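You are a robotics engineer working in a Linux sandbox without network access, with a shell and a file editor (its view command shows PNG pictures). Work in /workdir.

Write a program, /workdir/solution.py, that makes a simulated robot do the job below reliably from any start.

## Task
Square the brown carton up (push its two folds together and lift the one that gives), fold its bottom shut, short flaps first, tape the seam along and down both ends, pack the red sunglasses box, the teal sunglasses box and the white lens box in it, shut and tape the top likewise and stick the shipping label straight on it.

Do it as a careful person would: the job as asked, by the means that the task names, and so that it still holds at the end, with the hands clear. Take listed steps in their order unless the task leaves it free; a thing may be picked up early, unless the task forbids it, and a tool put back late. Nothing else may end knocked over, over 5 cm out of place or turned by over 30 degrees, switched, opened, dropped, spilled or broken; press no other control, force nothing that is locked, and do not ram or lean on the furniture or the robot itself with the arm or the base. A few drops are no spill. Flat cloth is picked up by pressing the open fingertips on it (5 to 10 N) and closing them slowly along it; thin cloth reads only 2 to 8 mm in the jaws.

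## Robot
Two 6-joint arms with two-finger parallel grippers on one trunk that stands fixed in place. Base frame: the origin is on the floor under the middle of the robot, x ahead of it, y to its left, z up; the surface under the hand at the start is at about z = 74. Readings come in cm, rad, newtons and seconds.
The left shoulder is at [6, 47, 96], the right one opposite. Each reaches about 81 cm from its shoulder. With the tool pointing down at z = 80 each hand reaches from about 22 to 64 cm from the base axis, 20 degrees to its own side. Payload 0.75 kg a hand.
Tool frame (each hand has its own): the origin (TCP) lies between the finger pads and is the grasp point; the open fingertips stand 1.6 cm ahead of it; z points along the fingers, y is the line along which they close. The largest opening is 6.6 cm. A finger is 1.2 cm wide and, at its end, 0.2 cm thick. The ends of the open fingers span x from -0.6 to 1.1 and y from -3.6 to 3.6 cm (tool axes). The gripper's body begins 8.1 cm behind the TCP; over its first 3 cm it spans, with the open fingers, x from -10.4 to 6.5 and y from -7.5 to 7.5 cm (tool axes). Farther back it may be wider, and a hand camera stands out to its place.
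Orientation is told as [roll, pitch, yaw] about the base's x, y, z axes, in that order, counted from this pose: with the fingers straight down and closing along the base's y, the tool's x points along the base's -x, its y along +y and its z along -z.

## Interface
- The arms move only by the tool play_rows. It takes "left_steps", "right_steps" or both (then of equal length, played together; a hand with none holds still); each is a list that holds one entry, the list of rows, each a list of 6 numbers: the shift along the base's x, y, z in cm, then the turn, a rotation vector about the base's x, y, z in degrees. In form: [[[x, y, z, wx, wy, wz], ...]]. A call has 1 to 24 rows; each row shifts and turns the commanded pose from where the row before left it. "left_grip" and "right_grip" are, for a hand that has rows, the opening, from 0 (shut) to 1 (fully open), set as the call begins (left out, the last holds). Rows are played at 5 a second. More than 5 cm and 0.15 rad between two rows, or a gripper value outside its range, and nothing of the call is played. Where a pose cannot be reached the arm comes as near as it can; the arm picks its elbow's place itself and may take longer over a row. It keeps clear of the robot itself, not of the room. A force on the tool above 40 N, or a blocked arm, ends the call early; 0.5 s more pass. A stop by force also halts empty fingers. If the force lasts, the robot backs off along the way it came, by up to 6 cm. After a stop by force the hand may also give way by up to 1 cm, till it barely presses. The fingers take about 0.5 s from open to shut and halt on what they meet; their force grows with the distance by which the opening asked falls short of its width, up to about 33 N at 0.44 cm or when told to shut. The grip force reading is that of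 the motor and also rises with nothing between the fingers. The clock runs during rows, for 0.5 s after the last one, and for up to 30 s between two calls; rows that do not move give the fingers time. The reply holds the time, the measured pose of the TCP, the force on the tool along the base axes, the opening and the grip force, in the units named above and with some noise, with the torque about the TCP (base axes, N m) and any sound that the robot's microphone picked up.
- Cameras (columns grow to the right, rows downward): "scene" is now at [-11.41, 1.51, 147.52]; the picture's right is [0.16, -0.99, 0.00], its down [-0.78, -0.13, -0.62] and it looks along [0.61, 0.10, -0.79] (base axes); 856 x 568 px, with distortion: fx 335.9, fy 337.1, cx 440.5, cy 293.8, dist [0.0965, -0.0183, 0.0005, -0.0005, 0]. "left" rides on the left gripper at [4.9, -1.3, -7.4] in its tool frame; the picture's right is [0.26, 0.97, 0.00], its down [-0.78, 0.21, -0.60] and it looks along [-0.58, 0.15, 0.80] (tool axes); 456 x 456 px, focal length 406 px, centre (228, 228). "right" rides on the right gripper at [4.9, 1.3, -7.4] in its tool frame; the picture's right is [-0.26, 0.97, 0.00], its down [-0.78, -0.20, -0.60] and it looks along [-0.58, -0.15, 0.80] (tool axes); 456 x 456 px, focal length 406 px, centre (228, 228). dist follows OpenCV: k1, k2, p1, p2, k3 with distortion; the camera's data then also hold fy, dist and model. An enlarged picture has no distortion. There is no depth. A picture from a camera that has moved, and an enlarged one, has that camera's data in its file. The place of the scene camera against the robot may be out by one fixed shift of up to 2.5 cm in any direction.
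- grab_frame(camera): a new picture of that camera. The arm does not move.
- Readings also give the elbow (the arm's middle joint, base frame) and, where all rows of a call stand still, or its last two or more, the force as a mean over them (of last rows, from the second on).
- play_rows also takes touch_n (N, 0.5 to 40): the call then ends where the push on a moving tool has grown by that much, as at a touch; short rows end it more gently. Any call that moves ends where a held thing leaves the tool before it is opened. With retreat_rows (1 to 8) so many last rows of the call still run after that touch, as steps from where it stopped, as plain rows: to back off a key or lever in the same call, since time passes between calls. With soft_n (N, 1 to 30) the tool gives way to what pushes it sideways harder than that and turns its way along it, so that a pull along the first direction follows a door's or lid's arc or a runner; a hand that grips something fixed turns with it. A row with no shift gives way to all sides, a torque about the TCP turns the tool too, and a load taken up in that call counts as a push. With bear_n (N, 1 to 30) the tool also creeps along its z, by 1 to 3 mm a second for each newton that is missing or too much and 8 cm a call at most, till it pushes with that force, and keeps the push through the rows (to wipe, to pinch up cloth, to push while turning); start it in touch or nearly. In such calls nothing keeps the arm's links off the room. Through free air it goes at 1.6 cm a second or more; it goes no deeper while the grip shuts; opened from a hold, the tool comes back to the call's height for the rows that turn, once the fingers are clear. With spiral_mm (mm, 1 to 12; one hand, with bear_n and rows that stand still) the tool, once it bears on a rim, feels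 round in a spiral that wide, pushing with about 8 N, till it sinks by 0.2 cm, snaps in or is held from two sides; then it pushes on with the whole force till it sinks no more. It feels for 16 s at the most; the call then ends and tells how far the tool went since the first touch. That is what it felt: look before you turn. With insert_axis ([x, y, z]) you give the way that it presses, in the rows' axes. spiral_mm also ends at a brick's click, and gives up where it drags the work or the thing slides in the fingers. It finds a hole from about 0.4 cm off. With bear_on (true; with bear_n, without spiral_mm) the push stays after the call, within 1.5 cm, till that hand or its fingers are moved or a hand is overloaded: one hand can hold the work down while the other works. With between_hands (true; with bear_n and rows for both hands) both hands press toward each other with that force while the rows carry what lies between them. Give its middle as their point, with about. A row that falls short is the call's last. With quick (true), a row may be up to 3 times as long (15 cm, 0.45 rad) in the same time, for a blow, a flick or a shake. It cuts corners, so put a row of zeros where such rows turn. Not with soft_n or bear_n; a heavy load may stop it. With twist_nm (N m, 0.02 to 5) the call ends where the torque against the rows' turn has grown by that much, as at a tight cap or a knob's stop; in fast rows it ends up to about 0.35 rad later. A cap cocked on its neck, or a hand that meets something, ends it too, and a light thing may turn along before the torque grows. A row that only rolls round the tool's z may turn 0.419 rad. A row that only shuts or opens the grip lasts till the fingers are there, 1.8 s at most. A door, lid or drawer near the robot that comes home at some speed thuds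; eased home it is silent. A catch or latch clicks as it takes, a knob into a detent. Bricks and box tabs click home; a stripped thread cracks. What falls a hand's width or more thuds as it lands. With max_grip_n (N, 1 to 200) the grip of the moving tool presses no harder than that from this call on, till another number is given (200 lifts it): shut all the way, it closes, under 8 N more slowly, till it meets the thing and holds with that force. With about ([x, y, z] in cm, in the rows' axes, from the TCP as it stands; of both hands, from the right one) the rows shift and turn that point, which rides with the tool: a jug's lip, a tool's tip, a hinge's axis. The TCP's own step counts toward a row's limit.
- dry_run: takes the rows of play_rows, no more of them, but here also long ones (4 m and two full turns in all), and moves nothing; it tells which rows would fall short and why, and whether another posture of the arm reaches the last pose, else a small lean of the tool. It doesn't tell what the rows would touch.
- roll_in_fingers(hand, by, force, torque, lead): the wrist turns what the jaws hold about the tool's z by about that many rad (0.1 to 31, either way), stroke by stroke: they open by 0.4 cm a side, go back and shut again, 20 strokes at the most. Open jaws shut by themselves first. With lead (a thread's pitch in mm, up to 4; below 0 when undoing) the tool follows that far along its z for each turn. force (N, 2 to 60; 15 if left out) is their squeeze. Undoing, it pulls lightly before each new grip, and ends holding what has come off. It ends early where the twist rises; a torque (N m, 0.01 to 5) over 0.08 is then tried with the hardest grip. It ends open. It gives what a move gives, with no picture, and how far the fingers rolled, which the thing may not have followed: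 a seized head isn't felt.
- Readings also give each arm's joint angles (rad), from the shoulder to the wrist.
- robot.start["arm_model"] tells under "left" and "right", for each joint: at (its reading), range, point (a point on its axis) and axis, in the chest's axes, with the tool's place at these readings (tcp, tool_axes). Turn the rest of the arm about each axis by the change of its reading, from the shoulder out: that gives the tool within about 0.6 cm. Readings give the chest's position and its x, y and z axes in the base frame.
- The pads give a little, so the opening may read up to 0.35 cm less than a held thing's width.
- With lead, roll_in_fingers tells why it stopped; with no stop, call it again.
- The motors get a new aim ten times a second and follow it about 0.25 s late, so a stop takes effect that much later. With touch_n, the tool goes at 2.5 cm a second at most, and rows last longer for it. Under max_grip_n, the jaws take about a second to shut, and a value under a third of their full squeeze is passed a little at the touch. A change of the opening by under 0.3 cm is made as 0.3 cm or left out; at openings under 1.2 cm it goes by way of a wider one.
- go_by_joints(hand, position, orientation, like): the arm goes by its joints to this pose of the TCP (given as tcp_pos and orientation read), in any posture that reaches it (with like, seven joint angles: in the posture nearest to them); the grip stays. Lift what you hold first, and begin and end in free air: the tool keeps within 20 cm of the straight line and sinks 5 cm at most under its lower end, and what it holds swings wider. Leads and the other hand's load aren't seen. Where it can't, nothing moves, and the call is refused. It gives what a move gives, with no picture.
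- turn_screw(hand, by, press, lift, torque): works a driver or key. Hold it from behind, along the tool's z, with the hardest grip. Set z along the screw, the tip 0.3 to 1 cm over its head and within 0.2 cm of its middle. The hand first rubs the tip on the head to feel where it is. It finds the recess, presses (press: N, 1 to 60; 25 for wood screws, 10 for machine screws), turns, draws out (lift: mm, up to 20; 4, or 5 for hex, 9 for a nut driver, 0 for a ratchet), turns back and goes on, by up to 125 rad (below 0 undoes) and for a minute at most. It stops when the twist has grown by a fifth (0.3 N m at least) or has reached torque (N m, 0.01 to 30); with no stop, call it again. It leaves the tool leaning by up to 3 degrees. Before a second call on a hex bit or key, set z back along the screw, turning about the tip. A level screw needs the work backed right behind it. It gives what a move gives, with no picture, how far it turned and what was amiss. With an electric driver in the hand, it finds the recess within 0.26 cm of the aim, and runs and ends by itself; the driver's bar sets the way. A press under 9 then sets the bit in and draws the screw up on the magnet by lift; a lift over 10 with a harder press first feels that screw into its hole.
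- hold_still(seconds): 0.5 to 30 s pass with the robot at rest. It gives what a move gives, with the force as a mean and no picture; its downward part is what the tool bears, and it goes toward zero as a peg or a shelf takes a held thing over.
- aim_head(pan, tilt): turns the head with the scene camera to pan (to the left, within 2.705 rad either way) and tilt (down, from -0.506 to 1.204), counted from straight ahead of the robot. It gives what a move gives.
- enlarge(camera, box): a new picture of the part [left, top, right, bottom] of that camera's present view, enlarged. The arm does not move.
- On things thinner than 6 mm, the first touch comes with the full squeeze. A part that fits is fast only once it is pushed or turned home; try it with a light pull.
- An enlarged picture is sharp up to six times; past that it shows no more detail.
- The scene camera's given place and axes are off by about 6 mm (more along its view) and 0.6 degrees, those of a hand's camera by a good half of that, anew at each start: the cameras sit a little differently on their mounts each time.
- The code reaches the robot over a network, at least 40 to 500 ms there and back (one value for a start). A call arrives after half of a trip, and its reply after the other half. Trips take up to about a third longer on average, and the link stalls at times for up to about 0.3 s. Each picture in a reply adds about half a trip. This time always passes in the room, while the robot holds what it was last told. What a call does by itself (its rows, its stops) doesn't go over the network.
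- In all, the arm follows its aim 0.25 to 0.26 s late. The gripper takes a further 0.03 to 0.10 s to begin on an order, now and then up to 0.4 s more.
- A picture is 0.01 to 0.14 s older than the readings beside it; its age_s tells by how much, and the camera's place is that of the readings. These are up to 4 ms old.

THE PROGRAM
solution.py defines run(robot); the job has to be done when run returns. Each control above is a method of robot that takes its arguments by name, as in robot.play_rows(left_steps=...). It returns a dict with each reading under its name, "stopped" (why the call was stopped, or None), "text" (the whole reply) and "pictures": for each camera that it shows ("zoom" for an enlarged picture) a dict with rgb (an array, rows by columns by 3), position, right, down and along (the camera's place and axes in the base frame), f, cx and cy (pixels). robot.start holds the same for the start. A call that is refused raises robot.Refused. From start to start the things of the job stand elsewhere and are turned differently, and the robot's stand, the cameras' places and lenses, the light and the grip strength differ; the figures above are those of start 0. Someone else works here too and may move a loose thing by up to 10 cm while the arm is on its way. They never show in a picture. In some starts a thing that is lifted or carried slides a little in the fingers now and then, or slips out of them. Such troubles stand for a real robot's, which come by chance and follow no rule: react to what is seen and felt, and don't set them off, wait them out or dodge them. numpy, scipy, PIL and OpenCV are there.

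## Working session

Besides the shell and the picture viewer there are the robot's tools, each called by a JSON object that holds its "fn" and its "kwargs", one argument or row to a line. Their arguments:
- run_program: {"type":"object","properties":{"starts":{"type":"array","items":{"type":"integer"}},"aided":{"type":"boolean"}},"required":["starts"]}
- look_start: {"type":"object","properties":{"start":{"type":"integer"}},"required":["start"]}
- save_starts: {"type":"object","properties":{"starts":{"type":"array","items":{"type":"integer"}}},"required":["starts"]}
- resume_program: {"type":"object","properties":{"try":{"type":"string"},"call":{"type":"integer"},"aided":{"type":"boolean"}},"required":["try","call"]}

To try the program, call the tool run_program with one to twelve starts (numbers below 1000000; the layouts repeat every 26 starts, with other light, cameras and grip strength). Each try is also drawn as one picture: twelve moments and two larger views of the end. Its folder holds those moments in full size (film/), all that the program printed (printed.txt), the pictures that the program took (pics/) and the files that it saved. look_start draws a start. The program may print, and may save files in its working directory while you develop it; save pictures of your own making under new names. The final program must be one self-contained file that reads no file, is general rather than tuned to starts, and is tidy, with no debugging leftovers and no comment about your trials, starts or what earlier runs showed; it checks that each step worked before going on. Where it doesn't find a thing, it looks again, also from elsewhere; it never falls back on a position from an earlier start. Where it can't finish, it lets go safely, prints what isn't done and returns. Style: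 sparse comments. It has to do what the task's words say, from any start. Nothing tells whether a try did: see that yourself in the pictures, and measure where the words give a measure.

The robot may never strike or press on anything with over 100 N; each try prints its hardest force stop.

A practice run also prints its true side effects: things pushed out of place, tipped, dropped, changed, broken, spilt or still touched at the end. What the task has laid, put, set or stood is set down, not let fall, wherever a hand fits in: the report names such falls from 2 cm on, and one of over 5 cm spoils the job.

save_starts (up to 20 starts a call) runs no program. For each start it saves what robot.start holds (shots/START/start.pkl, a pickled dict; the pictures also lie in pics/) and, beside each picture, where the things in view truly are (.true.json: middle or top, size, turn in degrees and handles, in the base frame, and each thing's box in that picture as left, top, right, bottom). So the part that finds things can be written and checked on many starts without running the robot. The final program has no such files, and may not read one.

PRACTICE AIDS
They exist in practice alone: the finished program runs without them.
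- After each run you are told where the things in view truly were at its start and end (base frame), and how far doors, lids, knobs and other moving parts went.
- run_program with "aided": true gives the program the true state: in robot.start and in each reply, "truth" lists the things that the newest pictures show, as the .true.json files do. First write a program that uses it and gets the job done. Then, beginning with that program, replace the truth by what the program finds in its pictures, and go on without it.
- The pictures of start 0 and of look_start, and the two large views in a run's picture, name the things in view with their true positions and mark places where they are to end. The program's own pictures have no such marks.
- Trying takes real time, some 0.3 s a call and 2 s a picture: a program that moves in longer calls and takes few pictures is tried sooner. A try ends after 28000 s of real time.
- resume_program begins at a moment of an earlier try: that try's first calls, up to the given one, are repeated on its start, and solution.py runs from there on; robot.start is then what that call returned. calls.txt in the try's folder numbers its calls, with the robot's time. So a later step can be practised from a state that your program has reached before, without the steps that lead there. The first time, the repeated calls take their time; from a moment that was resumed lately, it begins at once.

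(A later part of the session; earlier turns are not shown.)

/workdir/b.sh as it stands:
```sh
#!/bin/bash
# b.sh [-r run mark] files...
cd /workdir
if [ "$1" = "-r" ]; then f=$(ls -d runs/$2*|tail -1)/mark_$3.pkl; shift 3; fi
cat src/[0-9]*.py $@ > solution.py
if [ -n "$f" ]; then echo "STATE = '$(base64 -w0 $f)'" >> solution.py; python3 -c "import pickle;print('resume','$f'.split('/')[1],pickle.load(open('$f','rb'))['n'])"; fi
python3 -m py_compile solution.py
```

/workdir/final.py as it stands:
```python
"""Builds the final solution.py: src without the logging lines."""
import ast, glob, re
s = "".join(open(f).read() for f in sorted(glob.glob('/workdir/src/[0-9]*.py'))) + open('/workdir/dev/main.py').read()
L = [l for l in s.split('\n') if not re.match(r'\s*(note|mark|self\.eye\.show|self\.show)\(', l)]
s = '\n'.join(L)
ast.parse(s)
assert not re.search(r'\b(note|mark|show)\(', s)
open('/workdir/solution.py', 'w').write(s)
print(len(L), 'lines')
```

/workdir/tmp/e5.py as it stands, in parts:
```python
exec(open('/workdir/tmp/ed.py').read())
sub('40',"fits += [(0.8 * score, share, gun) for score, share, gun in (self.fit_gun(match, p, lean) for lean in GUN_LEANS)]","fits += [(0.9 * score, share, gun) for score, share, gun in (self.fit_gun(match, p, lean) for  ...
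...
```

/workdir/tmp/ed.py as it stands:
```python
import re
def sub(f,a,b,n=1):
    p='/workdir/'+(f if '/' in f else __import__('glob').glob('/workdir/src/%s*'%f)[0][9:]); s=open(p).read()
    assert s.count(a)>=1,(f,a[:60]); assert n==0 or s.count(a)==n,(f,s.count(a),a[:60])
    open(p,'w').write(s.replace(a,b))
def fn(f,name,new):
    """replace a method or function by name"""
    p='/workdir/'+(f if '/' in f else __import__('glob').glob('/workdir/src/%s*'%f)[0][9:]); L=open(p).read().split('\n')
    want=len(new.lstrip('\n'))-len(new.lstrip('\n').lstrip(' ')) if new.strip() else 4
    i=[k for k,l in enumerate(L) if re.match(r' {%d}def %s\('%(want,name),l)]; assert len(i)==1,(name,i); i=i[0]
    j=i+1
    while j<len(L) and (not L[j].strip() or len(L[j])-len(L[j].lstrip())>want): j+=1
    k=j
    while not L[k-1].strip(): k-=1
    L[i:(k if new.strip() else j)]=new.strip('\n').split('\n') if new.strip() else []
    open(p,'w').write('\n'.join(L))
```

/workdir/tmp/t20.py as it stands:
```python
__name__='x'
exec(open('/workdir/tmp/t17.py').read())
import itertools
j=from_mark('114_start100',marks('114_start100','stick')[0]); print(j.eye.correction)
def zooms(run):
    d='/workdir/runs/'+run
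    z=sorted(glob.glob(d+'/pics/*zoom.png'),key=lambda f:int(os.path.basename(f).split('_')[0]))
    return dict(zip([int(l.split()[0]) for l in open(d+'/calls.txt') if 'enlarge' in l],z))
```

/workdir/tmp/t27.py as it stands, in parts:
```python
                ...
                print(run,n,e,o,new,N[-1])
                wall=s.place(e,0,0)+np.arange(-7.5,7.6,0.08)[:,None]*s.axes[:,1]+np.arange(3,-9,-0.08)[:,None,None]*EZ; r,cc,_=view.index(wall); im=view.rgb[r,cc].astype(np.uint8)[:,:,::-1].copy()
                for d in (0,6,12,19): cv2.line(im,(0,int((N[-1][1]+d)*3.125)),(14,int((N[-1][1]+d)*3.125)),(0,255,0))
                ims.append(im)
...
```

View /workdir/tmp/m.png

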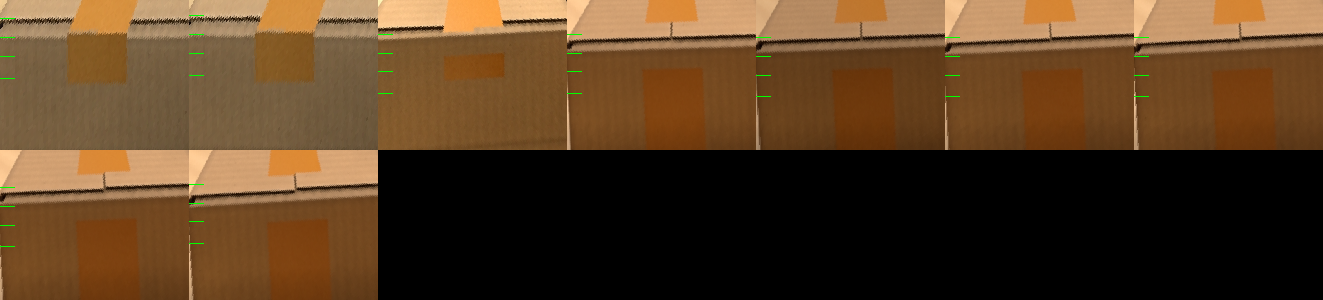

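```bash
cd /workdir && cat src/80_run.py && sed -n 250,366p src/40_eye.py
```

```text
    # ------------------------------------------------------------ the steps: each looks, does what is missing and tells when all is done

    def showings(self, side, view):
        """Varied poses in which the shut fingertips stand out against the table, in an order that is quick to go through."""
        dice, found = np.random.default_rng(len(self.eye.sightings)), []
        blocks = self.around() + [block((50, 0, TABLE), np.eye(3), (70, 200, 19))]
        dark = ndimage.maximum_filter(blur(view.colour("black"), 1), int(7 * view.pixels_per_cm(vec(40, 0, TABLE))))
        for _ in range(4000):
            p = dice.uniform((24, -60, 86), (50, 25, 102))
            ray, z = unit(p - view.origin), leaning(dice.uniform(-180, 180), dice.uniform(10, 90))[:, 2]
            behind = view.on_plane(view.project(p), TABLE)
            if abs(z @ ray) > cos(45) or view.at(dark, p) > 0.7 or behind[0] > self.near + 46 or not 4 < self.edge - behind[1] < 116:
                continue
            for pose in (tip(p, tool(z, k * np.cross(z, ray))) for k in (1, -1)):
                balls, q = arm_balls(side, *pose)[6:], postures(side, *pose)[0][0]
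                d = balls[:, :3] - p
                hiding = (d @ ray < 0) & (np.linalg.norm(np.cross(d, ray), axis=1) < balls[:, 3] + 2.5)
                if not hiding.any() and margin(side, [pose], q)[0] > 20 and merit(side, [pose], blocks, floor=1.5) > 1.5:
                    found.append((q[3], pose))
                    break
            if len(found) == 14:
                break
        return [pose for _, pose in sorted(found, key=lambda f: f[0])], blocks

    def calibrate(self):
        rig = self.rig
        rig.state = rig.robot.aim_head(pan=0.0, tilt=0.9)
        self.rest()
        self.near, self.edge = self.eye.table()
        view = self.eye.scene()
        for side in SIDES:
            poses, blocks = self.showings(side, view)
            for pose in poses:
                try:
                    rig.travel(side, [pose], blocks, 0)
                except NoWay:
                    continue
                self.eye.fingertips(side)
            self.rest(side)
        self.eye.calibrate()
        if min(sum(s[0] == side for s in self.eye.sightings) for side in SIDES) < 6:
            raise Trouble("the fingertips aren't to be seen")
        self.near, self.edge = self.eye.table()
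        self.leaflet, self.packing_place = self.eye.leaflet(), next(self.packing_places())
        return True

    def feel_table(self, side, about):
        """Touches a free place on the table, which tells how far along the camera's view the fingertips truly are."""
        rig, things, options = self.rig, self.around(), []
        for x, y in product(np.arange(max(self.near + 5, 26), 56, 3), np.arange(self.edge - 5, self.edge - 116, -3)):
            p = vec(x, y, TABLE)
            room = min(distance(p + EZ, b) for b in things)
            for roll in (0, 90, 180, 270) if room > 3.5 else ():
                R = leaning(azimuth(p - SHOULDER[side]), 10, roll)
                options.append((norm(level(p - about, 0)) / 15 + max(0, 6 - room) / 2, [tip(p + 10 * EZ, R), tip(p, R)]))
        path = self.plan(side, options, things)
        self.enter(side, path, 0)
        rig.move({side: shifted(path[1], 3.5 * EZ)}, speed=8)
        p = rig.touch(side, -6.5 * EZ)
        note("table", side, p)
        if p is not None and abs(p[2] - TABLE) < 3:
            self.eye.calibrate(side)
        rig.nudge(side, 8 * EZ)
        self.rest(side)

    def look(self):
        self.rest()
        mishaps = [Carton.lying(PLACE, -90, 90 if self.taped else 20, self.taped > 0), self.station(ON_BOTTOM if self.taped else ON_FLAPS)]
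        self.carton = self.eye.carton(self.carton or Carton.lying(PLACE, -90, 2), self.seen + mishaps[:1 + len(self.seen)])
        self.seen = [self.carton]
        return self.carton

    def off(self, goal):
        K = self.carton
        return norm(level(K.middle - goal.middle, 0)) + abs(wrap(K.yaw - goal.yaw, 180)) / 4

    def toward(self, goal, share):
        K = self.carton
        return Carton(K.middle + share * (goal.middle - K.middle), heading(K.yaw + share * wrap(goal.yaw - K.yaw, 180)))

    def move_tube(self, goal):
        self.done.append("square")
        first_of(self.square, [(self.toward(goal, share),) for share in (1, 0.88, 0.7, 0.4, 0)])

    def prepare(self):
        self.look()
        self.find_gun()
        self.find_label()
        self.find_boxes()
        if "feel" not in self.done:
            self.done.append("feel")
            self.feel_table("left", np.mean([self.items[name].centre for name in BOXES], axis=0))
            return self.feel_table("right", self.items["gun"].at(-10, 6, 0))
        elsewhere, goal = self.flat_spot()
        if self.make_room(goal):
            return False
        if not elsewhere or self.done.count("drag") > 3:
            self.flat_place = Item(self.carton.middle, self.carton.yaw, FLAT)
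            return True
        self.done.append("drag")
        self.shift_flat(goal)

    def stand(self):
        K = self.look()
        if K.up[2] > 0.5:
            return True
        if K.corner <= 7 and norm(level(K.middle - self.flat_place.centre, 0)) > 3.5:
            self.done.append("restore")
            self.shift_flat(self.flat_place) if self.done.count("restore") == 1 else self.prepare()
            return False
        if K.corner < 65:
            self.open_up()
            self.carton = K = self.eye.carton(self.carton)
        if K.corner >= 26 - 5 * min(3, self.done.count("open")):
            x = max(38, self.near + 13)
            self.stand_up([Carton(vec(x, y, ON_FLAPS), heading(yaw), corner=45) for y, yaw in ((-5, -62), (-7, -50), (-2, -76), (-5, -76))])

    def shut(self):
        K = self.look()
        goal, cramped, self.cramped = self.station(K.middle[2]), self.cramped, False
        short, long = ([K.flaps[kind, k] for k in (-1, 1)] for kind in ("short", "long"))
        if K.lies:
            self.turn_over() if self.taped else self.stand()
        elif max(short) < 20 and (abs(K.corner - 90) > 4 or self.off(goal) > 3.5 - 2 * cramped and self.done.count("square") < 4):
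            self.move_tube(goal)
        elif self.off(goal) > 7 - 5 * cramped:
            self.shift(goal)
        elif min(short) < 22:
            self.fold()
        elif min(short) < 66 and max(long) < 25 and self.done.count("tuck") < 2:
            self.tuck(134 if K.middle[2] == ON_FLAPS else 127)
        elif min(long) < 25 and "press" not in self.done:
            self.bend_long([k for k in (-1, 1) if K.flaps["long", k] < 25], max(long) < 25)
        elif self.done.count("press") < 1 + (min(long) < 42):
            self.press_long()
        else:
            return True

    def tape(self):
        K = self.look()
        stroke, cramped, self.cramped = Stroke(self.eye, K), self.cramped, False
        (top, ends), goal, strokes = self.tape_seen(stroke), self.station(K.middle[2]), self.done.count("stroke")
        whole = top.all() and ends[:, :2].all()
        if whole and (ends.all() or strokes >= 3) or top.sum() > 9 and strokes >= 6:
            if not whole:
                self.undone.append("tape a seam from end to end")
            self.taped += 1
            return True
        if self.done[-1:] == ["stroke"] and top.sum() > 6:
            self.bare += ~np.r_[ends.all(axis=1), top[0]]
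            self.done.append("check")
        if K.sealed and top.sum() < 4:
            K.flaps = dict(zip(FLAPS, (86.0, 86.0, 55.0, 55.0)))
            return False
        cramped |= roomiest("right", stroke.path())[0] < 10 or postures("right", *stroke.path()[-2])[1] < 2.5
        if self.off(goal) > 2 and (cramped or K.middle[0] < self.near + (8.5 if K.based else 9.5)):
            return self.shift(goal)
        self.rest()
        self.find_gun()
        try:
            self.take_gun()
        except NoPlan:
            return self.fetch_gun()
        self.lay_tape(stroke)
        self.done.append("stroke")
        self.return_gun()

    def tidy(self):
        self.look()
        return not self.gun_astray() or self.fetch_gun()

    def turn_over(self):
        """Upside down the carton has much the same outline as lying or upright: the tape tells them apart."""
        K, P, W = self.look(), self.packing_place, self.station(ON_BOTTOM)
        inverted = Carton(level(K.middle + 5.2 * K.up, ON_FLAPS), K.a, EZ, K.corner, dict.fromkeys(FLAPS, 90.0))
        if self.eye.taped_over(inverted):
            K = self.eye.carton(inverted)
        elif not K.based:
            K = Carton(level(K.middle, ON_BOTTOM), K.a)
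        self.carton, self.seen = K, [K]
        if K.lies:
            goals = [Carton(P.middle + t * (W.middle - P.middle), heading(P.yaw + t * wrap(W.yaw - P.yaw, 180))) for t in (0, 0.3, 0.6, 1)]
            return first_of(self.stand_up, [(goals,), ([Carton(W.middle - t * vec(1, 2, 0), goals[-1].a) for t in (1, 2, 3)],)])
        if K.based:
            return True
        try:
            first_of(self.tip_over, [(vec(max(40, self.near + 11) + x, y, 0), yaw) for x, y, yaw in ((0, -15, -45), (0, -15, -54), (-2, -16, K.yaw))])
        except NoPlan:
            self.shift(self.station(ON_FLAPS))

    def fill(self):
        K = self.look()
        if set(BOXES) - set(self.items):
            self.packed |= self.eye.inside(self.peek("left", K.middle, far=28), K) - set(self.items)
            self.rest()
        missing = [name for name in BOXES if name not in self.packed]
        if not missing:
            return True
        if self.off(self.packing_place) > 3 and self.done[-2:] != ["square"] * 2:
            return self.move_tube(self.packing_place)
        try:
            self.find_boxes(missing)
        except Trouble:
            unseen = self.lowered - self.packed - set(self.items)
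            if not unseen:
                raise
            self.packed |= unseen
            return False
        self.done.append("pack")
        try:
            self.pack(missing[0], LANES[missing[0]])
        except NoPlan:
            try:
                self.park(missing[0], [self.work_zone()])
            except NoPlan:
                if not self.give_way(missing[0], missing):
                    raise
                self.move_tube(self.packing_place)

    def stick(self):
        K = self.look()
        label = self.eye.label_on(K)
        if label:
            self.rub_label(label)
            if abs(wrap(label.yaw - K.yaw, 90)) > 8:
                self.undone.append("stick the label on straight")
            return True
        held = self.label_hold is not None and self.label_in_hand()
        if not held:
            self.rest()
            self.find_label()
            try:
                self.take_label()
            except NoPlan:
                return self.shift(Carton(K.middle - 4 * EY, K.a))
            held = self.label_in_hand()
        if not held:
            raise Trouble("the label isn't in the hand")
        self.lay_label(*held)

    def let_go(self):
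        """Puts back what the hands hold and takes them away."""
        rig = self.rig
        for side in SIDES:
            with suppress(Trouble, rig.robot.Refused):
                if len(rig.load[side]) and 1 < rig.gap(side) < OPEN - 0.5:
                    rig.nudge(side, 8 * EZ, speed=5)
                    self.put_back(side)
            if rig.load[side] is not LABEL_BALLS:
                with suppress(Trouble):
                    rig.grip(side, max(3.0, min(OPEN, rig.gap(side) + 2)))
                rig.load[side] = NO_LOAD
        self.rest()

    def put_back(self, side):
        if self.source[side] is None:
            return self.return_gun()
        self.enter(side, [shifted(self.source[side], 7 * EZ), self.source[side]])
        self.set_down(side, self.source[side])
        self.rig.nudge(side, 8 * EZ)

    def persist(self, step, rounds):
        troubles, self.done = 0, []
        for _ in range(rounds):
            try:
                mark(self, step.__name__)
                if step():
                    return
            except (Trouble, self.rig.robot.Refused) as trouble:
                print("%s: %s" % (step.__name__, trouble))
                note("TROUBLE", self.rig.robot.n, trouble)
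                troubles, self.cramped = troubles + 1, isinstance(trouble, NoWay)
                with suppress(Trouble, self.rig.robot.Refused):
                    self.let_go()
                if troubles > 6:
                    raise
        raise Trouble("it doesn't come right")

    def steps(self):
        return [("find the hands in the camera's view", self.calibrate, 2), ("make room for the work", self.prepare, 16),
                ("square the carton up", self.stand, 12), ("fold the bottom shut", self.shut, 14),
                ("tape the bottom", self.tape, 14), ("put the tape gun back", self.tidy, 7),
                ("turn the carton over", self.turn_over, 10), ("pack the boxes", self.fill, 14),
                ("fold the top shut", self.shut, 14), ("tape the top", self.tape, 14), ("put the tape gun back", self.tidy, 7),
                ("stick the label on", self.stick, 6)]

    def work(self):
        """Does the steps in their order, and gives what isn't done. Only the gun's return can be left for later."""
        steps, failed = self.steps(), {}
        for i, (what, step, rounds) in enumerate(steps):
            try:
                self.persist(step, rounds)
                failed.pop(what, None)
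            except (Trouble, self.rig.robot.Refused) as trouble:
                failed[what] = "%s (%s)" % (what, trouble)
                if step != self.tidy:
                    failed.update({later: later for later, _, _ in steps[i + 1:]})
                    break
        with suppress(Trouble, self.rig.robot.Refused):
            self.let_go()
        return self.undone + list(failed.values())
            return p + middles @ R.T, R @ axes

        middle, axes = shape(hold)
        view = self.zoom(middle + axes @ (7, -1, 0), 14)
        match = GunMatch(view, middle, "red", 2, np.zeros(view.rgb.shape[:2], bool))
        seen, _, share = match.search(shape, hold, (0.8, 0.5, 5, 6))
        note("held", seen, share)
        return seen if share > 0.58 and np.abs(seen[2:]).max() < 25 else hold

    @staticmethod
    def fit_box(match, name, guess, spread, size):
        q, score, share = match.search(lambda q: box_panels(q, size, TABLE, name != "white"), guess, spread, 600)
        return score * (1.06 if tuple(size) == BOXES[name] else 1), share, Item(q, q[2], size)

    def boxes(self, view, names, avoid, K):
        """The boxes on the table, on whichever face they lie."""
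        found = {}
        before = self.shape(K)(self.row(K)[None])[0][0] if K.corner > 14 else ()
        match = Match(view, vec(45, 10, TABLE), "red", 0.4, self.arms(view), before)
        for name in names:
            x, y, z = BOXES[name]
            likeness = view.colour(name)
            match.colour = 0.4 * (2 * likeness - 1)
            places = self.spots(view, likeness, TABLE + 3.5, (x + y) / 2.5, avoid)
            fits = [self.fit_box(match, name, (p[0], p[1], 0), (x / 10, x / 10, 60), BOXES[name]) for p in places]
            for _, _, item in sorted(fits, key=lambda f: -f[0])[:2]:
                close = self.closer(view, item.centre, x / 2 + 5)
                fine = Match(close, item.centre, name, 0.4, self.arms(close), before)
                sizes = [(x, y, z), (x, z, y)] + [(y, z, x), (z, y, x)] * (x < 10)
                fits = [self.fit_box(fine, name, (*item.centre[:2], item.yaw), (0.6, 0.6, 8), size) for size in sizes]
                score, share, item = max(fits, key=lambda f: f[0])
                note("box", name, item.centre, [(round(f[0]), round(f[1], 2)) for f in fits])
                if share > (0.68 if name == "white" or item.size[2] > 6 else 0.5) and score > 1.5 * x and item.centre[0] < self.near + 43:
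                    found[name] = item
                    break
        return found

    def inside(self, view, K):
        """The boxes that are to be seen in the open carton. The glare on the long ones is not taken for the white one."""
        grid = K.middle + np.array(list(product(np.arange(-11, 11.1, 0.5), np.arange(-7.5, 7.6, 0.5), [-0.8]))) @ K.axes.T
        grain = view.pixels_per_cm(K.middle) * 0.6
        seen = {name: view.at(opened(view.colour(colour) > 0.5, grain), grid) for name, colour in zip(BOXES, ("red", "teal", "pale"))}
        along = (grid - K.middle) @ K.a * -np.sign(K.a[1])
        seen["white"] &= along > 1.5 + percentile(along, seen["red"] | seen["teal"], 98)
        note("inside", {name: 0.25 * cells.sum() for name, cells in seen.items()})
        return {name for name, cells in seen.items() if 0.25 * cells.sum() > 5}

    # ------------------------------------------------------------ the carton

    @staticmethod
    def shape(K):
        return lambda q: carton_panels(q, None if K.lies else K.middle[2], K.based, K.sealed)

    @staticmethod
    def row(K):
        return vec(*(K.foot if K.lies else K.middle)[:2], K.yaw, K.corner, *K.flaps.values())

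    def fit_carton(self, match, K, far=1.0):
        fixed, free = K.sealed or K.lies and not K.based, not K.based and min(K.flaps.values()) < 60
        spread = (4 * far, 4 * far, 12 * far, (9 + 9 * K.lies) * far * free) + (12 * (not fixed),) * 4
        q, score, share = match.search(self.shape(K), self.row(K), spread, int(2500 * far))
        if K.lies:
            seen, share = Carton.lying(q, wrap(q[2]), max(q[3], 2), K.based), share / np.interp(q[3], [6, 14], [0.62, 1])
        else:
            seen = Carton(level(q, K.middle[2]), heading(q[2]), EZ, q[3], dict(zip(FLAPS, q[4:])))
        return score, share, seen

    def carton(self, K, others=()):
        """The carton near where it is expected; else anywhere, and also as it may be after a mishap if that fits much better."""
        view = self.zoom(K.middle, 27)
        _, share, seen = self.fit_carton(Match(view, K.middle, "brown", 0.08, self.arms(view)), K)
        note("carton", round(share, 2))
        if share < 0.6 or norm(seen.middle - K.middle) > 8:
            view = self.zoom(vec(42, -10, TABLE + 6), 38, 0.7)
            match = Match(view, K.middle, "brown", 0.08, self.arms(view))
            fits = [self.fit_carton(match, other, 2.5) for other in (seen, *others)]
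            note("wide", [(round(f[0]), round(f[1], 2)) for f in fits])
            _, share, seen = max(fits, key=lambda f: f[0] * (1.25 if f is fits[0] else 1))
        if share < 0.4:
            raise Trouble("the carton isn't to be seen")
        return seen

    def moved(self, shape, row, p, radius, colour, weight, least=1.3, farthest=99):
        """The new row of a shape that is clearly seen somewhere else than where it was, else None."""
        view, fixed = self.zoom(p, radius), [0] * (len(row) - 3)
        match = Match(view, p, colour, weight, self.arms(view))
        q, score, _ = match.search(shape, row, [4, 4, 10] + fixed, 1500)
        here = match.search(shape, row, [0.2, 0.2, 0.5] + fixed, 30)[1]
        note("moved?", colour, (q - row)[:3], round(score), round(here))
        clear = score > max(here, 0) + 0.3 * least * radius and norm((q - row)[:2]) < farthest
        return tuple(q) if clear and norm((q - row)[:3] / (1, 1, 4)) > least else None

    def carton_moved(self, K, least=1.3):
        return self.moved(self.shape(K), self.row(K), K.middle, 27, "brown", 0.08, least)

    def box_moved(self, name, item):
        return self.moved(lambda q: box_panels(q, item.size, TABLE, name != "white"), vec(*item.centre[:2], item.yaw), item.centre, 16, name, 0.4, farthest=12)

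    @staticmethod
    def tape_on_top(view, points, across):
        orange = view.colour("orange")
        return np.mean([view.at(orange, np.array(points) + d * across) for d in np.linspace(-1.2, 1.2, 5)], axis=0) > 0.4

    def taped_over(self, K):
        return self.tape_on_top(self.zoom(K.top, 20), [K.top + x * K.a for x in range(-11, 12, 2)], K.axes[:, 1]).sum() > 6

    @staticmethod
    def tape_on_wall(view, rim, across):
        """Whether the wall is yellower under this point of its rim than beside it, at three depths. The rim's shade tells where it truly is."""
        log = np.log(blur(view.rgb, 0.7) + 4)
        wall = rim + np.arange(-7.5, 7.6, 0.5)[:, None] * across + np.arange(3, -9, -0.25)[:, None, None] * EZ
        light, yellow = view.at(log[..., 1], wall), view.at(log[..., 1] - log[..., 2], wall)
        top = 1 + int(np.argmax((light[:22] - light[2:24])[:, 5:-5].mean(1)))
        rows = yellow[top + np.array([6, 12, 19])]
        stripes = [rows[:, i - 2:i + 3].mean(1) - rows[:, i + np.array([-11, -9, 9, 11])].mean(1) for i in range(11, 20)]
        note("wall", top, max(stripes, key=sum))
        return max(stripes, key=sum) > 0.15
```

```bash
cd /workdir && cat > /tmp/e.py <<'EOF'
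exec(open('/workdir/tmp/ed.py').read())
sub('40','''        top = 1 + int(np.argmax((light[:22] - light[2:24])[:, 5:-5].mean(1)))
        rows = yellow[top + np.array([6, 12, 19])]''','''        darkening = np.median(light[:25] - light[2:27], axis=1)
        top = np.flatnonzero(darkening >= min(darkening.max(), 0.08))[-1]
        rows = yellow[top + np.array([4, 12, 20])]''')
EOF
python3 /tmp/e.py && sed -i 's/for d in (0,6,12,19)/for d in (0,4,12,20)/' tmp/t27.py && ./b.sh dev/log.py && time python3 tmp/t27.py; python3 final.py
```

```text
[ 0.5 -0.1  0.5 -0.1 -0.1  0.4]
114_start104 1862 -12.36 [0, 0, 0] [0, 0, 1] ('wall', 14, array([0.01, 0.03, 0.51], dtype=float32))
114_start104 2003 -12.36 [0, 0, 0] [0, 0, 1] ('wall', 14, array([0.01, 0.02, 0.47], dtype=float32))
114_start104 2149 -12.36 [0, 0, 0] [0, 0, 1] ('wall', 14, array([-0.02,  0.  ,  0.53], dtype=float32))
114_start104 2293 -12.36 [0, 0, 0] [0, 0, 1] ('wall', 14, array([0.  , 0.  , 0.51], dtype=float32))
114_start104 2439 -12.36 [0, 0, 0] [0, 0, 1] ('wall', 14, array([-0.  ,  0.  ,  0.53], dtype=float32))
114_start104 2574 -12.36 [0, 0, 0] [0, 0, 1] ('wall', 14, array([0. , 0. , 0.5], dtype=float32))
114_start104 2716 -12.36 [0, 0, 0] [0, 0, 1] ('wall', 14, array([0.  , 0.02, 0.52], dtype=float32))
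114_start104 2799 -12.36 [0, 0, 0] [0, 0, 1] ('wall', 14, array([0.02, 0.01, 0.53], dtype=float32))
114_start104 2944 -12.36 [0, 0, 0] [0, 0, 1] ('wall', 14, array([0.03, 0.02, 0.49], dtype=float32))
114_start104 3097 -12.36 [0, 0, 0] [0, 0, 1] ('wall', 16, array([-0.01,  0.01,  0.54], dtype=float32))
114_start106 1180 -12.36 [0, 0, 1] [0, 1, 1] ('wall', 15, array([-0.02,  0.54,  0.5 ], dtype=float32))
114_start106 1321 -12.36 [0, 0, 1] [0, 1, 1] ('wall', 15, array([-0.02,  0.58,  0.55], dtype=float32))
114_start106 1466 -12.36 [0, 0, 1] [0, 1, 1] ('wall', 16, array([0.01, 0.53, 0.46], dtype=float32))
114_start106 1613 -12.36 [0, 0, 1] [0, 1, 1] ('wall', 16, array([0.01, 0.51, 0.46], dtype=float32))
114_start106 1754 -12.36 [0, 0, 1] [0, 1, 1] ('wall', 16, array([0.01, 0.51, 0.46], dtype=float32))
114_start106 1897 -12.36 [0, 0, 1] [0, 1, 1] ('wall', 16, array([0.  , 0.51, 0.45], dtype=float32))
138 [16, 20, 10, 12, 15, 17, 18, 6, 8, 10, 13, 17, 17, 16, 9, 12, 20, 22, 23, 22, 18, 21, 8, 11, 14, 15, 12, 12, 13, 14, 11, 11, 11, 11, 11, 14, 14, 14, 14, 14, 14, 14, 14, 14, 14, 14, 16, 15, 18, 13, 15, 15, 15, 16, 16, 16, 16, 15, 20, 22, 17, 18, 19, 20, 22, 15, 17, 13, 17] [12, 10, 12, 11, 12, 12, 11, 13, 12, 13, 11, 12, 11, 12, 12, 11, 14, 12, 12, 11, 13, 11, 12, 11, 11, 10, 12, 12, 12, 11, 12, 12, 12, 12, 12, 12, 10, 11, 11, 11, 12, 12, 12, 11, 11, 11, 11, 12, 11, 12, 11, 11, 11, 11, 11, 12, 11, 10, 11, 11, 12, 12, 11, 12, 11, 13, 11, 11, 11]
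2788 lines
real	0m2.858s
user	0m2.647s
sys	0m0.342s
```

View /workdir/tmp/m.png

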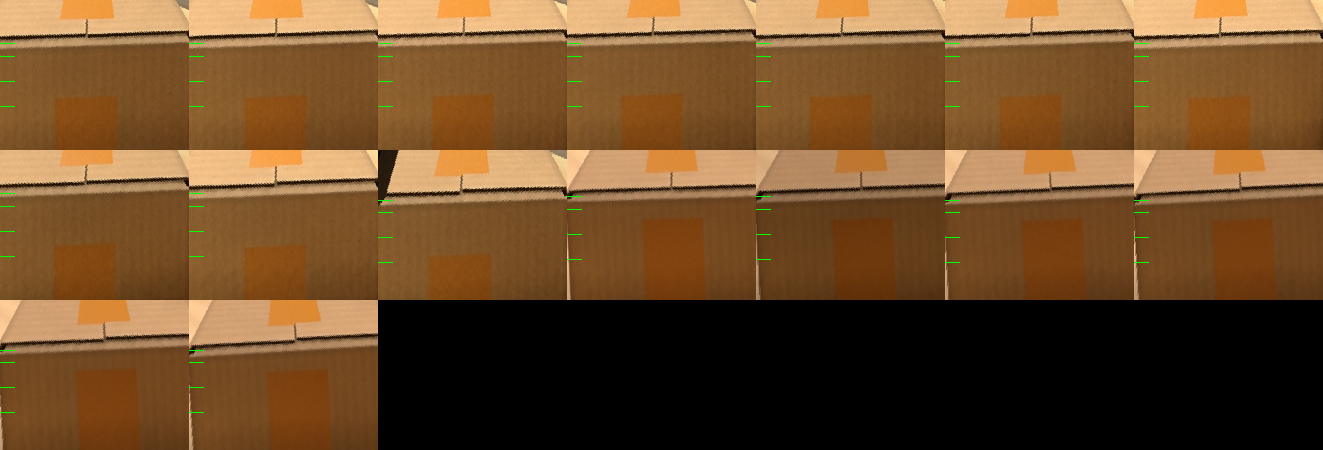

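```bash
cd /workdir && cat > /tmp/e.py <<'EOF'
exec(open('/workdir/tmp/ed.py').read())
sub('40','np.arange(3, -9, -0.25)[:, None, None]','np.arange(4, -10, -0.25)[:, None, None]')
sub('40','light[:25] - light[2:27]','light[:33] - light[2:35]')
EOF
python3 /tmp/e.py && sed -i 's/np.arange(3,-9,-0.08)/np.arange(4,-10,-0.08)/' tmp/t27.py && ./b.sh dev/log.py && python3 tmp/t27.py | cut -c1-400| tail -18; cat tmp/t20.py; cat tmp/t22.py; ls runs | tail -14; ls runs/120_start108/pics | grep right | grep png | head -30
```

```text
[ 0.5 -0.1  0.5 -0.1 -0.1  0.4]
114_start104 1862 -12.36 [0, 0, 0] [0, 0, 1] ('wall', 18, array([0.01, 0.03, 0.51], dtype=float32))
114_start104 2003 -12.36 [0, 0, 0] [0, 0, 1] ('wall', 18, array([0.01, 0.02, 0.47], dtype=float32))
114_start104 2149 -12.36 [0, 0, 0] [0, 0, 1] ('wall', 18, array([-0.02,  0.  ,  0.53], dtype=float32))
114_start104 2293 -12.36 [0, 0, 0] [0, 0, 1] ('wall', 18, array([0.  , 0.  , 0.51], dtype=float32))
114_start104 2439 -12.36 [0, 0, 0] [0, 0, 1] ('wall', 18, array([-0.  ,  0.  ,  0.53], dtype=float32))
114_start104 2574 -12.36 [0, 0, 0] [0, 0, 1] ('wall', 18, array([0. , 0. , 0.5], dtype=float32))
114_start104 2716 -12.36 [0, 0, 0] [0, 0, 1] ('wall', 18, array([0.  , 0.02, 0.52], dtype=float32))
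114_start104 2799 -12.36 [0, 0, 0] [0, 0, 1] ('wall', 18, array([0.02, 0.01, 0.53], dtype=float32))
114_start104 2944 -12.36 [0, 0, 0] [0, 0, 1] ('wall', 18, array([0.03, 0.02, 0.49], dtype=float32))
114_start104 3097 -12.36 [0, 0, 0] [0, 0, 1] ('wall', 20, array([-0.01,  0.01,  0.54], dtype=float32))
114_start106 1180 -12.36 [0, 0, 1] [0, 1, 1] ('wall', 19, array([-0.02,  0.54,  0.5 ], dtype=float32))
114_start106 1321 -12.36 [0, 0, 1] [0, 1, 1] ('wall', 19, array([-0.02,  0.58,  0.55], dtype=float32))
114_start106 1466 -12.36 [0, 0, 1] [0, 1, 1] ('wall', 20, array([0.01, 0.53, 0.46], dtype=float32))
114_start106 1613 -12.36 [0, 0, 1] [0, 1, 1] ('wall', 20, array([0.01, 0.51, 0.46], dtype=float32))
114_start106 1754 -12.36 [0, 0, 1] [0, 1, 1] ('wall', 20, array([0.01, 0.51, 0.46], dtype=float32))
114_start106 1897 -12.36 [0, 0, 1] [0, 1, 1] ('wall', 20, array([0.  , 0.51, 0.45], dtype=float32))
138 [20, 24, 14, 16, 19, 21, 22, 10, 12, 14, 17, 21, 21, 20, 13, 16, 24, 26, 27, 30, 22, 25, 12, 15, 18, 19, 16, 16, 17, 18, 15, 15, 15, 15, 15, 18, 18, 18, 18, 18, 18, 18, 18, 18, 18, 18, 20, 19, 22, 17, 19, 19, 19, 20, 20, 20, 20, 19, 24, 26, 21, 22, 23, 24, 26, 19, 21, 17, 21] [16, 14, 16, 15, 16, 16, 15, 17, 16, 17, 15, 16, 15, 16, 16, 15, 18, 16, 16, 15, 17, 15, 16, 15, 15, 14, 16, 16, 16, 15
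__name__='x'
exec(open('/workdir/tmp/t17.py').read())
import itertools
j=from_mark('114_start100',marks('114_start100','stick')[0]); print(j.eye.correction)
def zooms(run):
    d='/workdir/runs/'+run
    z=sorted(glob.glob(d+'/pics/*zoom.png'),key=lambda f:int(os.path.basename(f).split('_')[0]))
    return dict(zip([int(l.split()[0]) for l in open(d+'/calls.txt') if 'enlarge' in l],z))
exec(open('/workdir/tmp/t20.py').read())
for run in ('114_start102','114_start100','113_start84'):
    j=from_mark(run,marks(run,'tidy')[0]); K=j.carton; s=Stroke(j.eye,K); gun,at=j.gun_place
    print(run,'near',j.near,'edge',j.edge,j.leaflet,K.middle,'home',gun.centre,gun.yaw)
    m,ax=gun_in_hand(GUN_HOLD)
    def show(p,R): print('   hand',p,'gun',p+R@m,'head dir',R@ax[:,0],'hub',R@ax[:,2])
    for x,r in ((8,52),(0,70),(-12,90)): show(*s.pose(x,0,9,r))
    b=roomiest('right',[shifted(at,15*EZ),at])[1]; a=[q for q in postures('right',*s.pose(-12,0,9,90))[0] if q[4]*b[4]>0][0]; print(a,b)
    for q in np.linspace(a,b,6)[1:]: show(*reached('right',q))
    print('  way in'); show(*shifted(s.path()[0],vec(-10,-14,0))); show(*s.path()[0])
118_start104
119_start104
120_start108
120_start109
120_start110
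120_start111
120_start112
120_start113
120_start114
120_start115
120_start116
120_start117
120_start118
120_start119
000_right.png
1117_right.png
1256_right.png
1399_right.png
1881_right.png
669_right.png
689_right.png
839_right.png
974_right.png
```

```bash
cd /workdir && sed -n 1,135p src/50_job.py; grep -n "def label\|def sheet" src/40_eye.py
```

```text
# ---------------------------------------------------------------- the job

REST = {"left": (vec(27, 52, 108), DOWN), "right": (vec(27, -52, 108), DOWN)}


def slope(R, way):
    """How far the shut fingers' face toward way overhangs (above 0) or slopes back, for each cm of height."""
    edges = np.array([(x, y, -1) for x in (0.16, -0.4) for y in (-0.45, 0.45)]) @ R.T
    return (edges @ way / np.maximum(edges[:, 2], 0.05)).max()


def leading(R, way):
    """The height of the shut fingertips' foremost corner over their lowest."""
    corners = np.array(list(product((-0.55, 0.55), (-0.125, 0.125), [0]))) @ R.T
    return corners[np.argmax(corners @ way), 2] - corners[:, 2].min()


def footprint(carton):
    return block(level(carton.middle, TABLE), carton.axes, (28.5, 21.5, 20))


def arc(pose_at, start, end, step=12.0):
    return [pose_at(t) for t in np.linspace(start, end, int(abs(end - start) / step) + 2)[1:]]


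class Job:
    def __init__(self, robot):
        self.rig = Rig(robot)
        self.eye = Eye(self.rig)
        self.near, self.edge, self.leaflet = 17.0, 40.0, leaflet_block(60, -20, 0, 90)
        self.carton, self.label, self.label_hold, self.taped = None, None, None, 0
        self.flat_place, self.packing_place, self.gun_place = None, None, None
        self.items, self.parked, self.lowered, self.packed, self.source = {}, set(), set(), set(), {}
        self.done, self.undone, self.cramped, self.seen, self.bare = [], [], False, [], np.zeros(3)

    # ------------------------------------------------------------ moving about

    def around(self, *without):
        """All that the arms have to keep clear of: the stand, the leaflet, the wall with its shelf, and the things."""
        found = [*STAND, self.leaflet]
        found += [block((self.near + x + 20, 0, z), np.eye(3), (40, 300, h)) for x, z, h in ((62, 100, 120), (39, 150, 34))]
        for name, item in self.items.items():
            if name not in without:
                found += item.blocks()
        return found + ([] if "carton" in without or self.carton is None else self.carton.blocks())

    def plan(self, side, options, blocks, gap=0.0, others=None):
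        best = choose(side, options, blocks, gap, others)
        if best is None or best[0] < 0:
            raise NoPlan("the %s arm finds no way to work there" % side)
        note("plan", side, round(best[0], 2))
        return best[1] if len(best) == 2 else best[1:]

    def station(self, height):
        """Where the carton stands to be shut and taped."""
        return Carton(vec(max(PLACE[0], self.near + 11), PLACE[1], height), heading(SEAM))

    def packing_places(self):
        """Where the left hand reaches into the carton, the best first."""
        for far, ahead, yaw in ((55.5, 0, -60), (57.5, 0, -45), (57.5, 0, -80), (55.5, 4, -60), (57.5, 4, -45), (59.5, 0, -45), (59.5, 0, -60), (59.5, 4, -45)):
            x = max(33, self.near + 11) + ahead
            yield Carton(vec(x, 47 - np.sqrt(far ** 2 - (x - 6) ** 2), ON_BOTTOM), heading(yaw))

    def enter(self, side, path, gap=None):
        self.rig.travel(side, path, self.around(), gap)

    def approach(self, paths, gap):
        """Brings the hands to the start of their paths, and makes sure that the carton is still where it was."""
        for side, path in paths.items():
            self.enter(side, path, gap)
        if self.eye.carton_moved(self.carton):
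            raise Trouble("the carton has been moved")

    def expect(self, kind, angle):
        self.carton.flaps.update({flap: max(t, angle) for flap, t in self.carton.flaps.items() if flap[0] == kind})

    def pinch(self, poses):
        """Shuts the fingers on flaps while the hands go to these poses."""
        rig = self.rig
        rig.move(poses, speed=4, gaps=dict.fromkeys(poses, 0), max_grip_n=200)
        rig.move(poses)
        note("pinch", [rig.gap(side) for side in poses])
        self.eye.show("pinched")
        if min(rig.gap(side) for side in poses) < 0.1:
            raise Trouble("the fingers have missed a flap")

    def rest(self, *sides):
        for side in sides or SIDES:
            self.enter(side, [REST[side]])

    def peek(self, side, target, toward=EZ, far=32):
        """The view of a hand's camera onto a point, from about this direction."""
        k = 1 if side == "left" else -1
        lens, sight = vec(4.9, -1.3 * k, -7.4), tool(vec(-0.58, 0.15 * k, 0.8), EY)
        options = []
        for (yaw, tilt), roll in product([(0, 0), *product(range(0, 360, 60), (0.2, 0.5))], range(0, 360, 45)):
            R = tool(-toward - tilt * heading(yaw), heading(roll))
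            options.append((3 * tilt, [(target - far * R[:, 2] - R @ sight.T @ lens, R @ sight.T)]))
        self.enter(side, self.plan(side, options, self.around(), OPEN), OPEN)
        return self.eye.hand(side)

    def views(self, side, last):
        """The scene camera's view, and then others from a hand: where things were last seen, and over its half of the table."""
        yield self.eye.scene()
        for p in [*last] + [vec(self.near + x, self.edge - y, TABLE) for x, y in product((14, 34), (14, 36) if side == "left" else (92, 70))]:
            with suppress(NoWay):
                yield self.peek(side, p, far=40)

    def find(self, side, what, finder, last=()):
        for view in self.views(side, last):
            found = finder(view)
            if found:
                return found
        raise Trouble("%s isn't to be seen" % what)

    def find_gun(self):
        """Adds views until they show clearly how the gun lies."""
        matches, last, gun = [], [], None
        for view in self.views("right", last):
            score, seen = self.eye.gun(view, self.carton, matches, last)
            last[:] = [seen.centre] if seen else last
            gun = seen if score > GUN_SURE / 6 else gun
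            if score * max(1, 0.8 * len(matches)) > GUN_SURE:
                break
        if gun is None:
            raise Trouble("the tape gun isn't to be seen")
        self.items["gun"] = gun

    def find_label(self):
        self.label = self.find("left", "the label", self.eye.label_on_feeder, [self.label.centre] if self.label else [])
        self.items["feeder"] = Item(self.label.at(1.4, 0, 0), self.label.yaw, FEEDER)

    def find_boxes(self, names=tuple(BOXES)):
147:    def sheet(self, view, p, yaw):
156:    def label_held(self, yaw):
172:    def label_on_feeder(self, view):
180:    def label_on(self, K):
```

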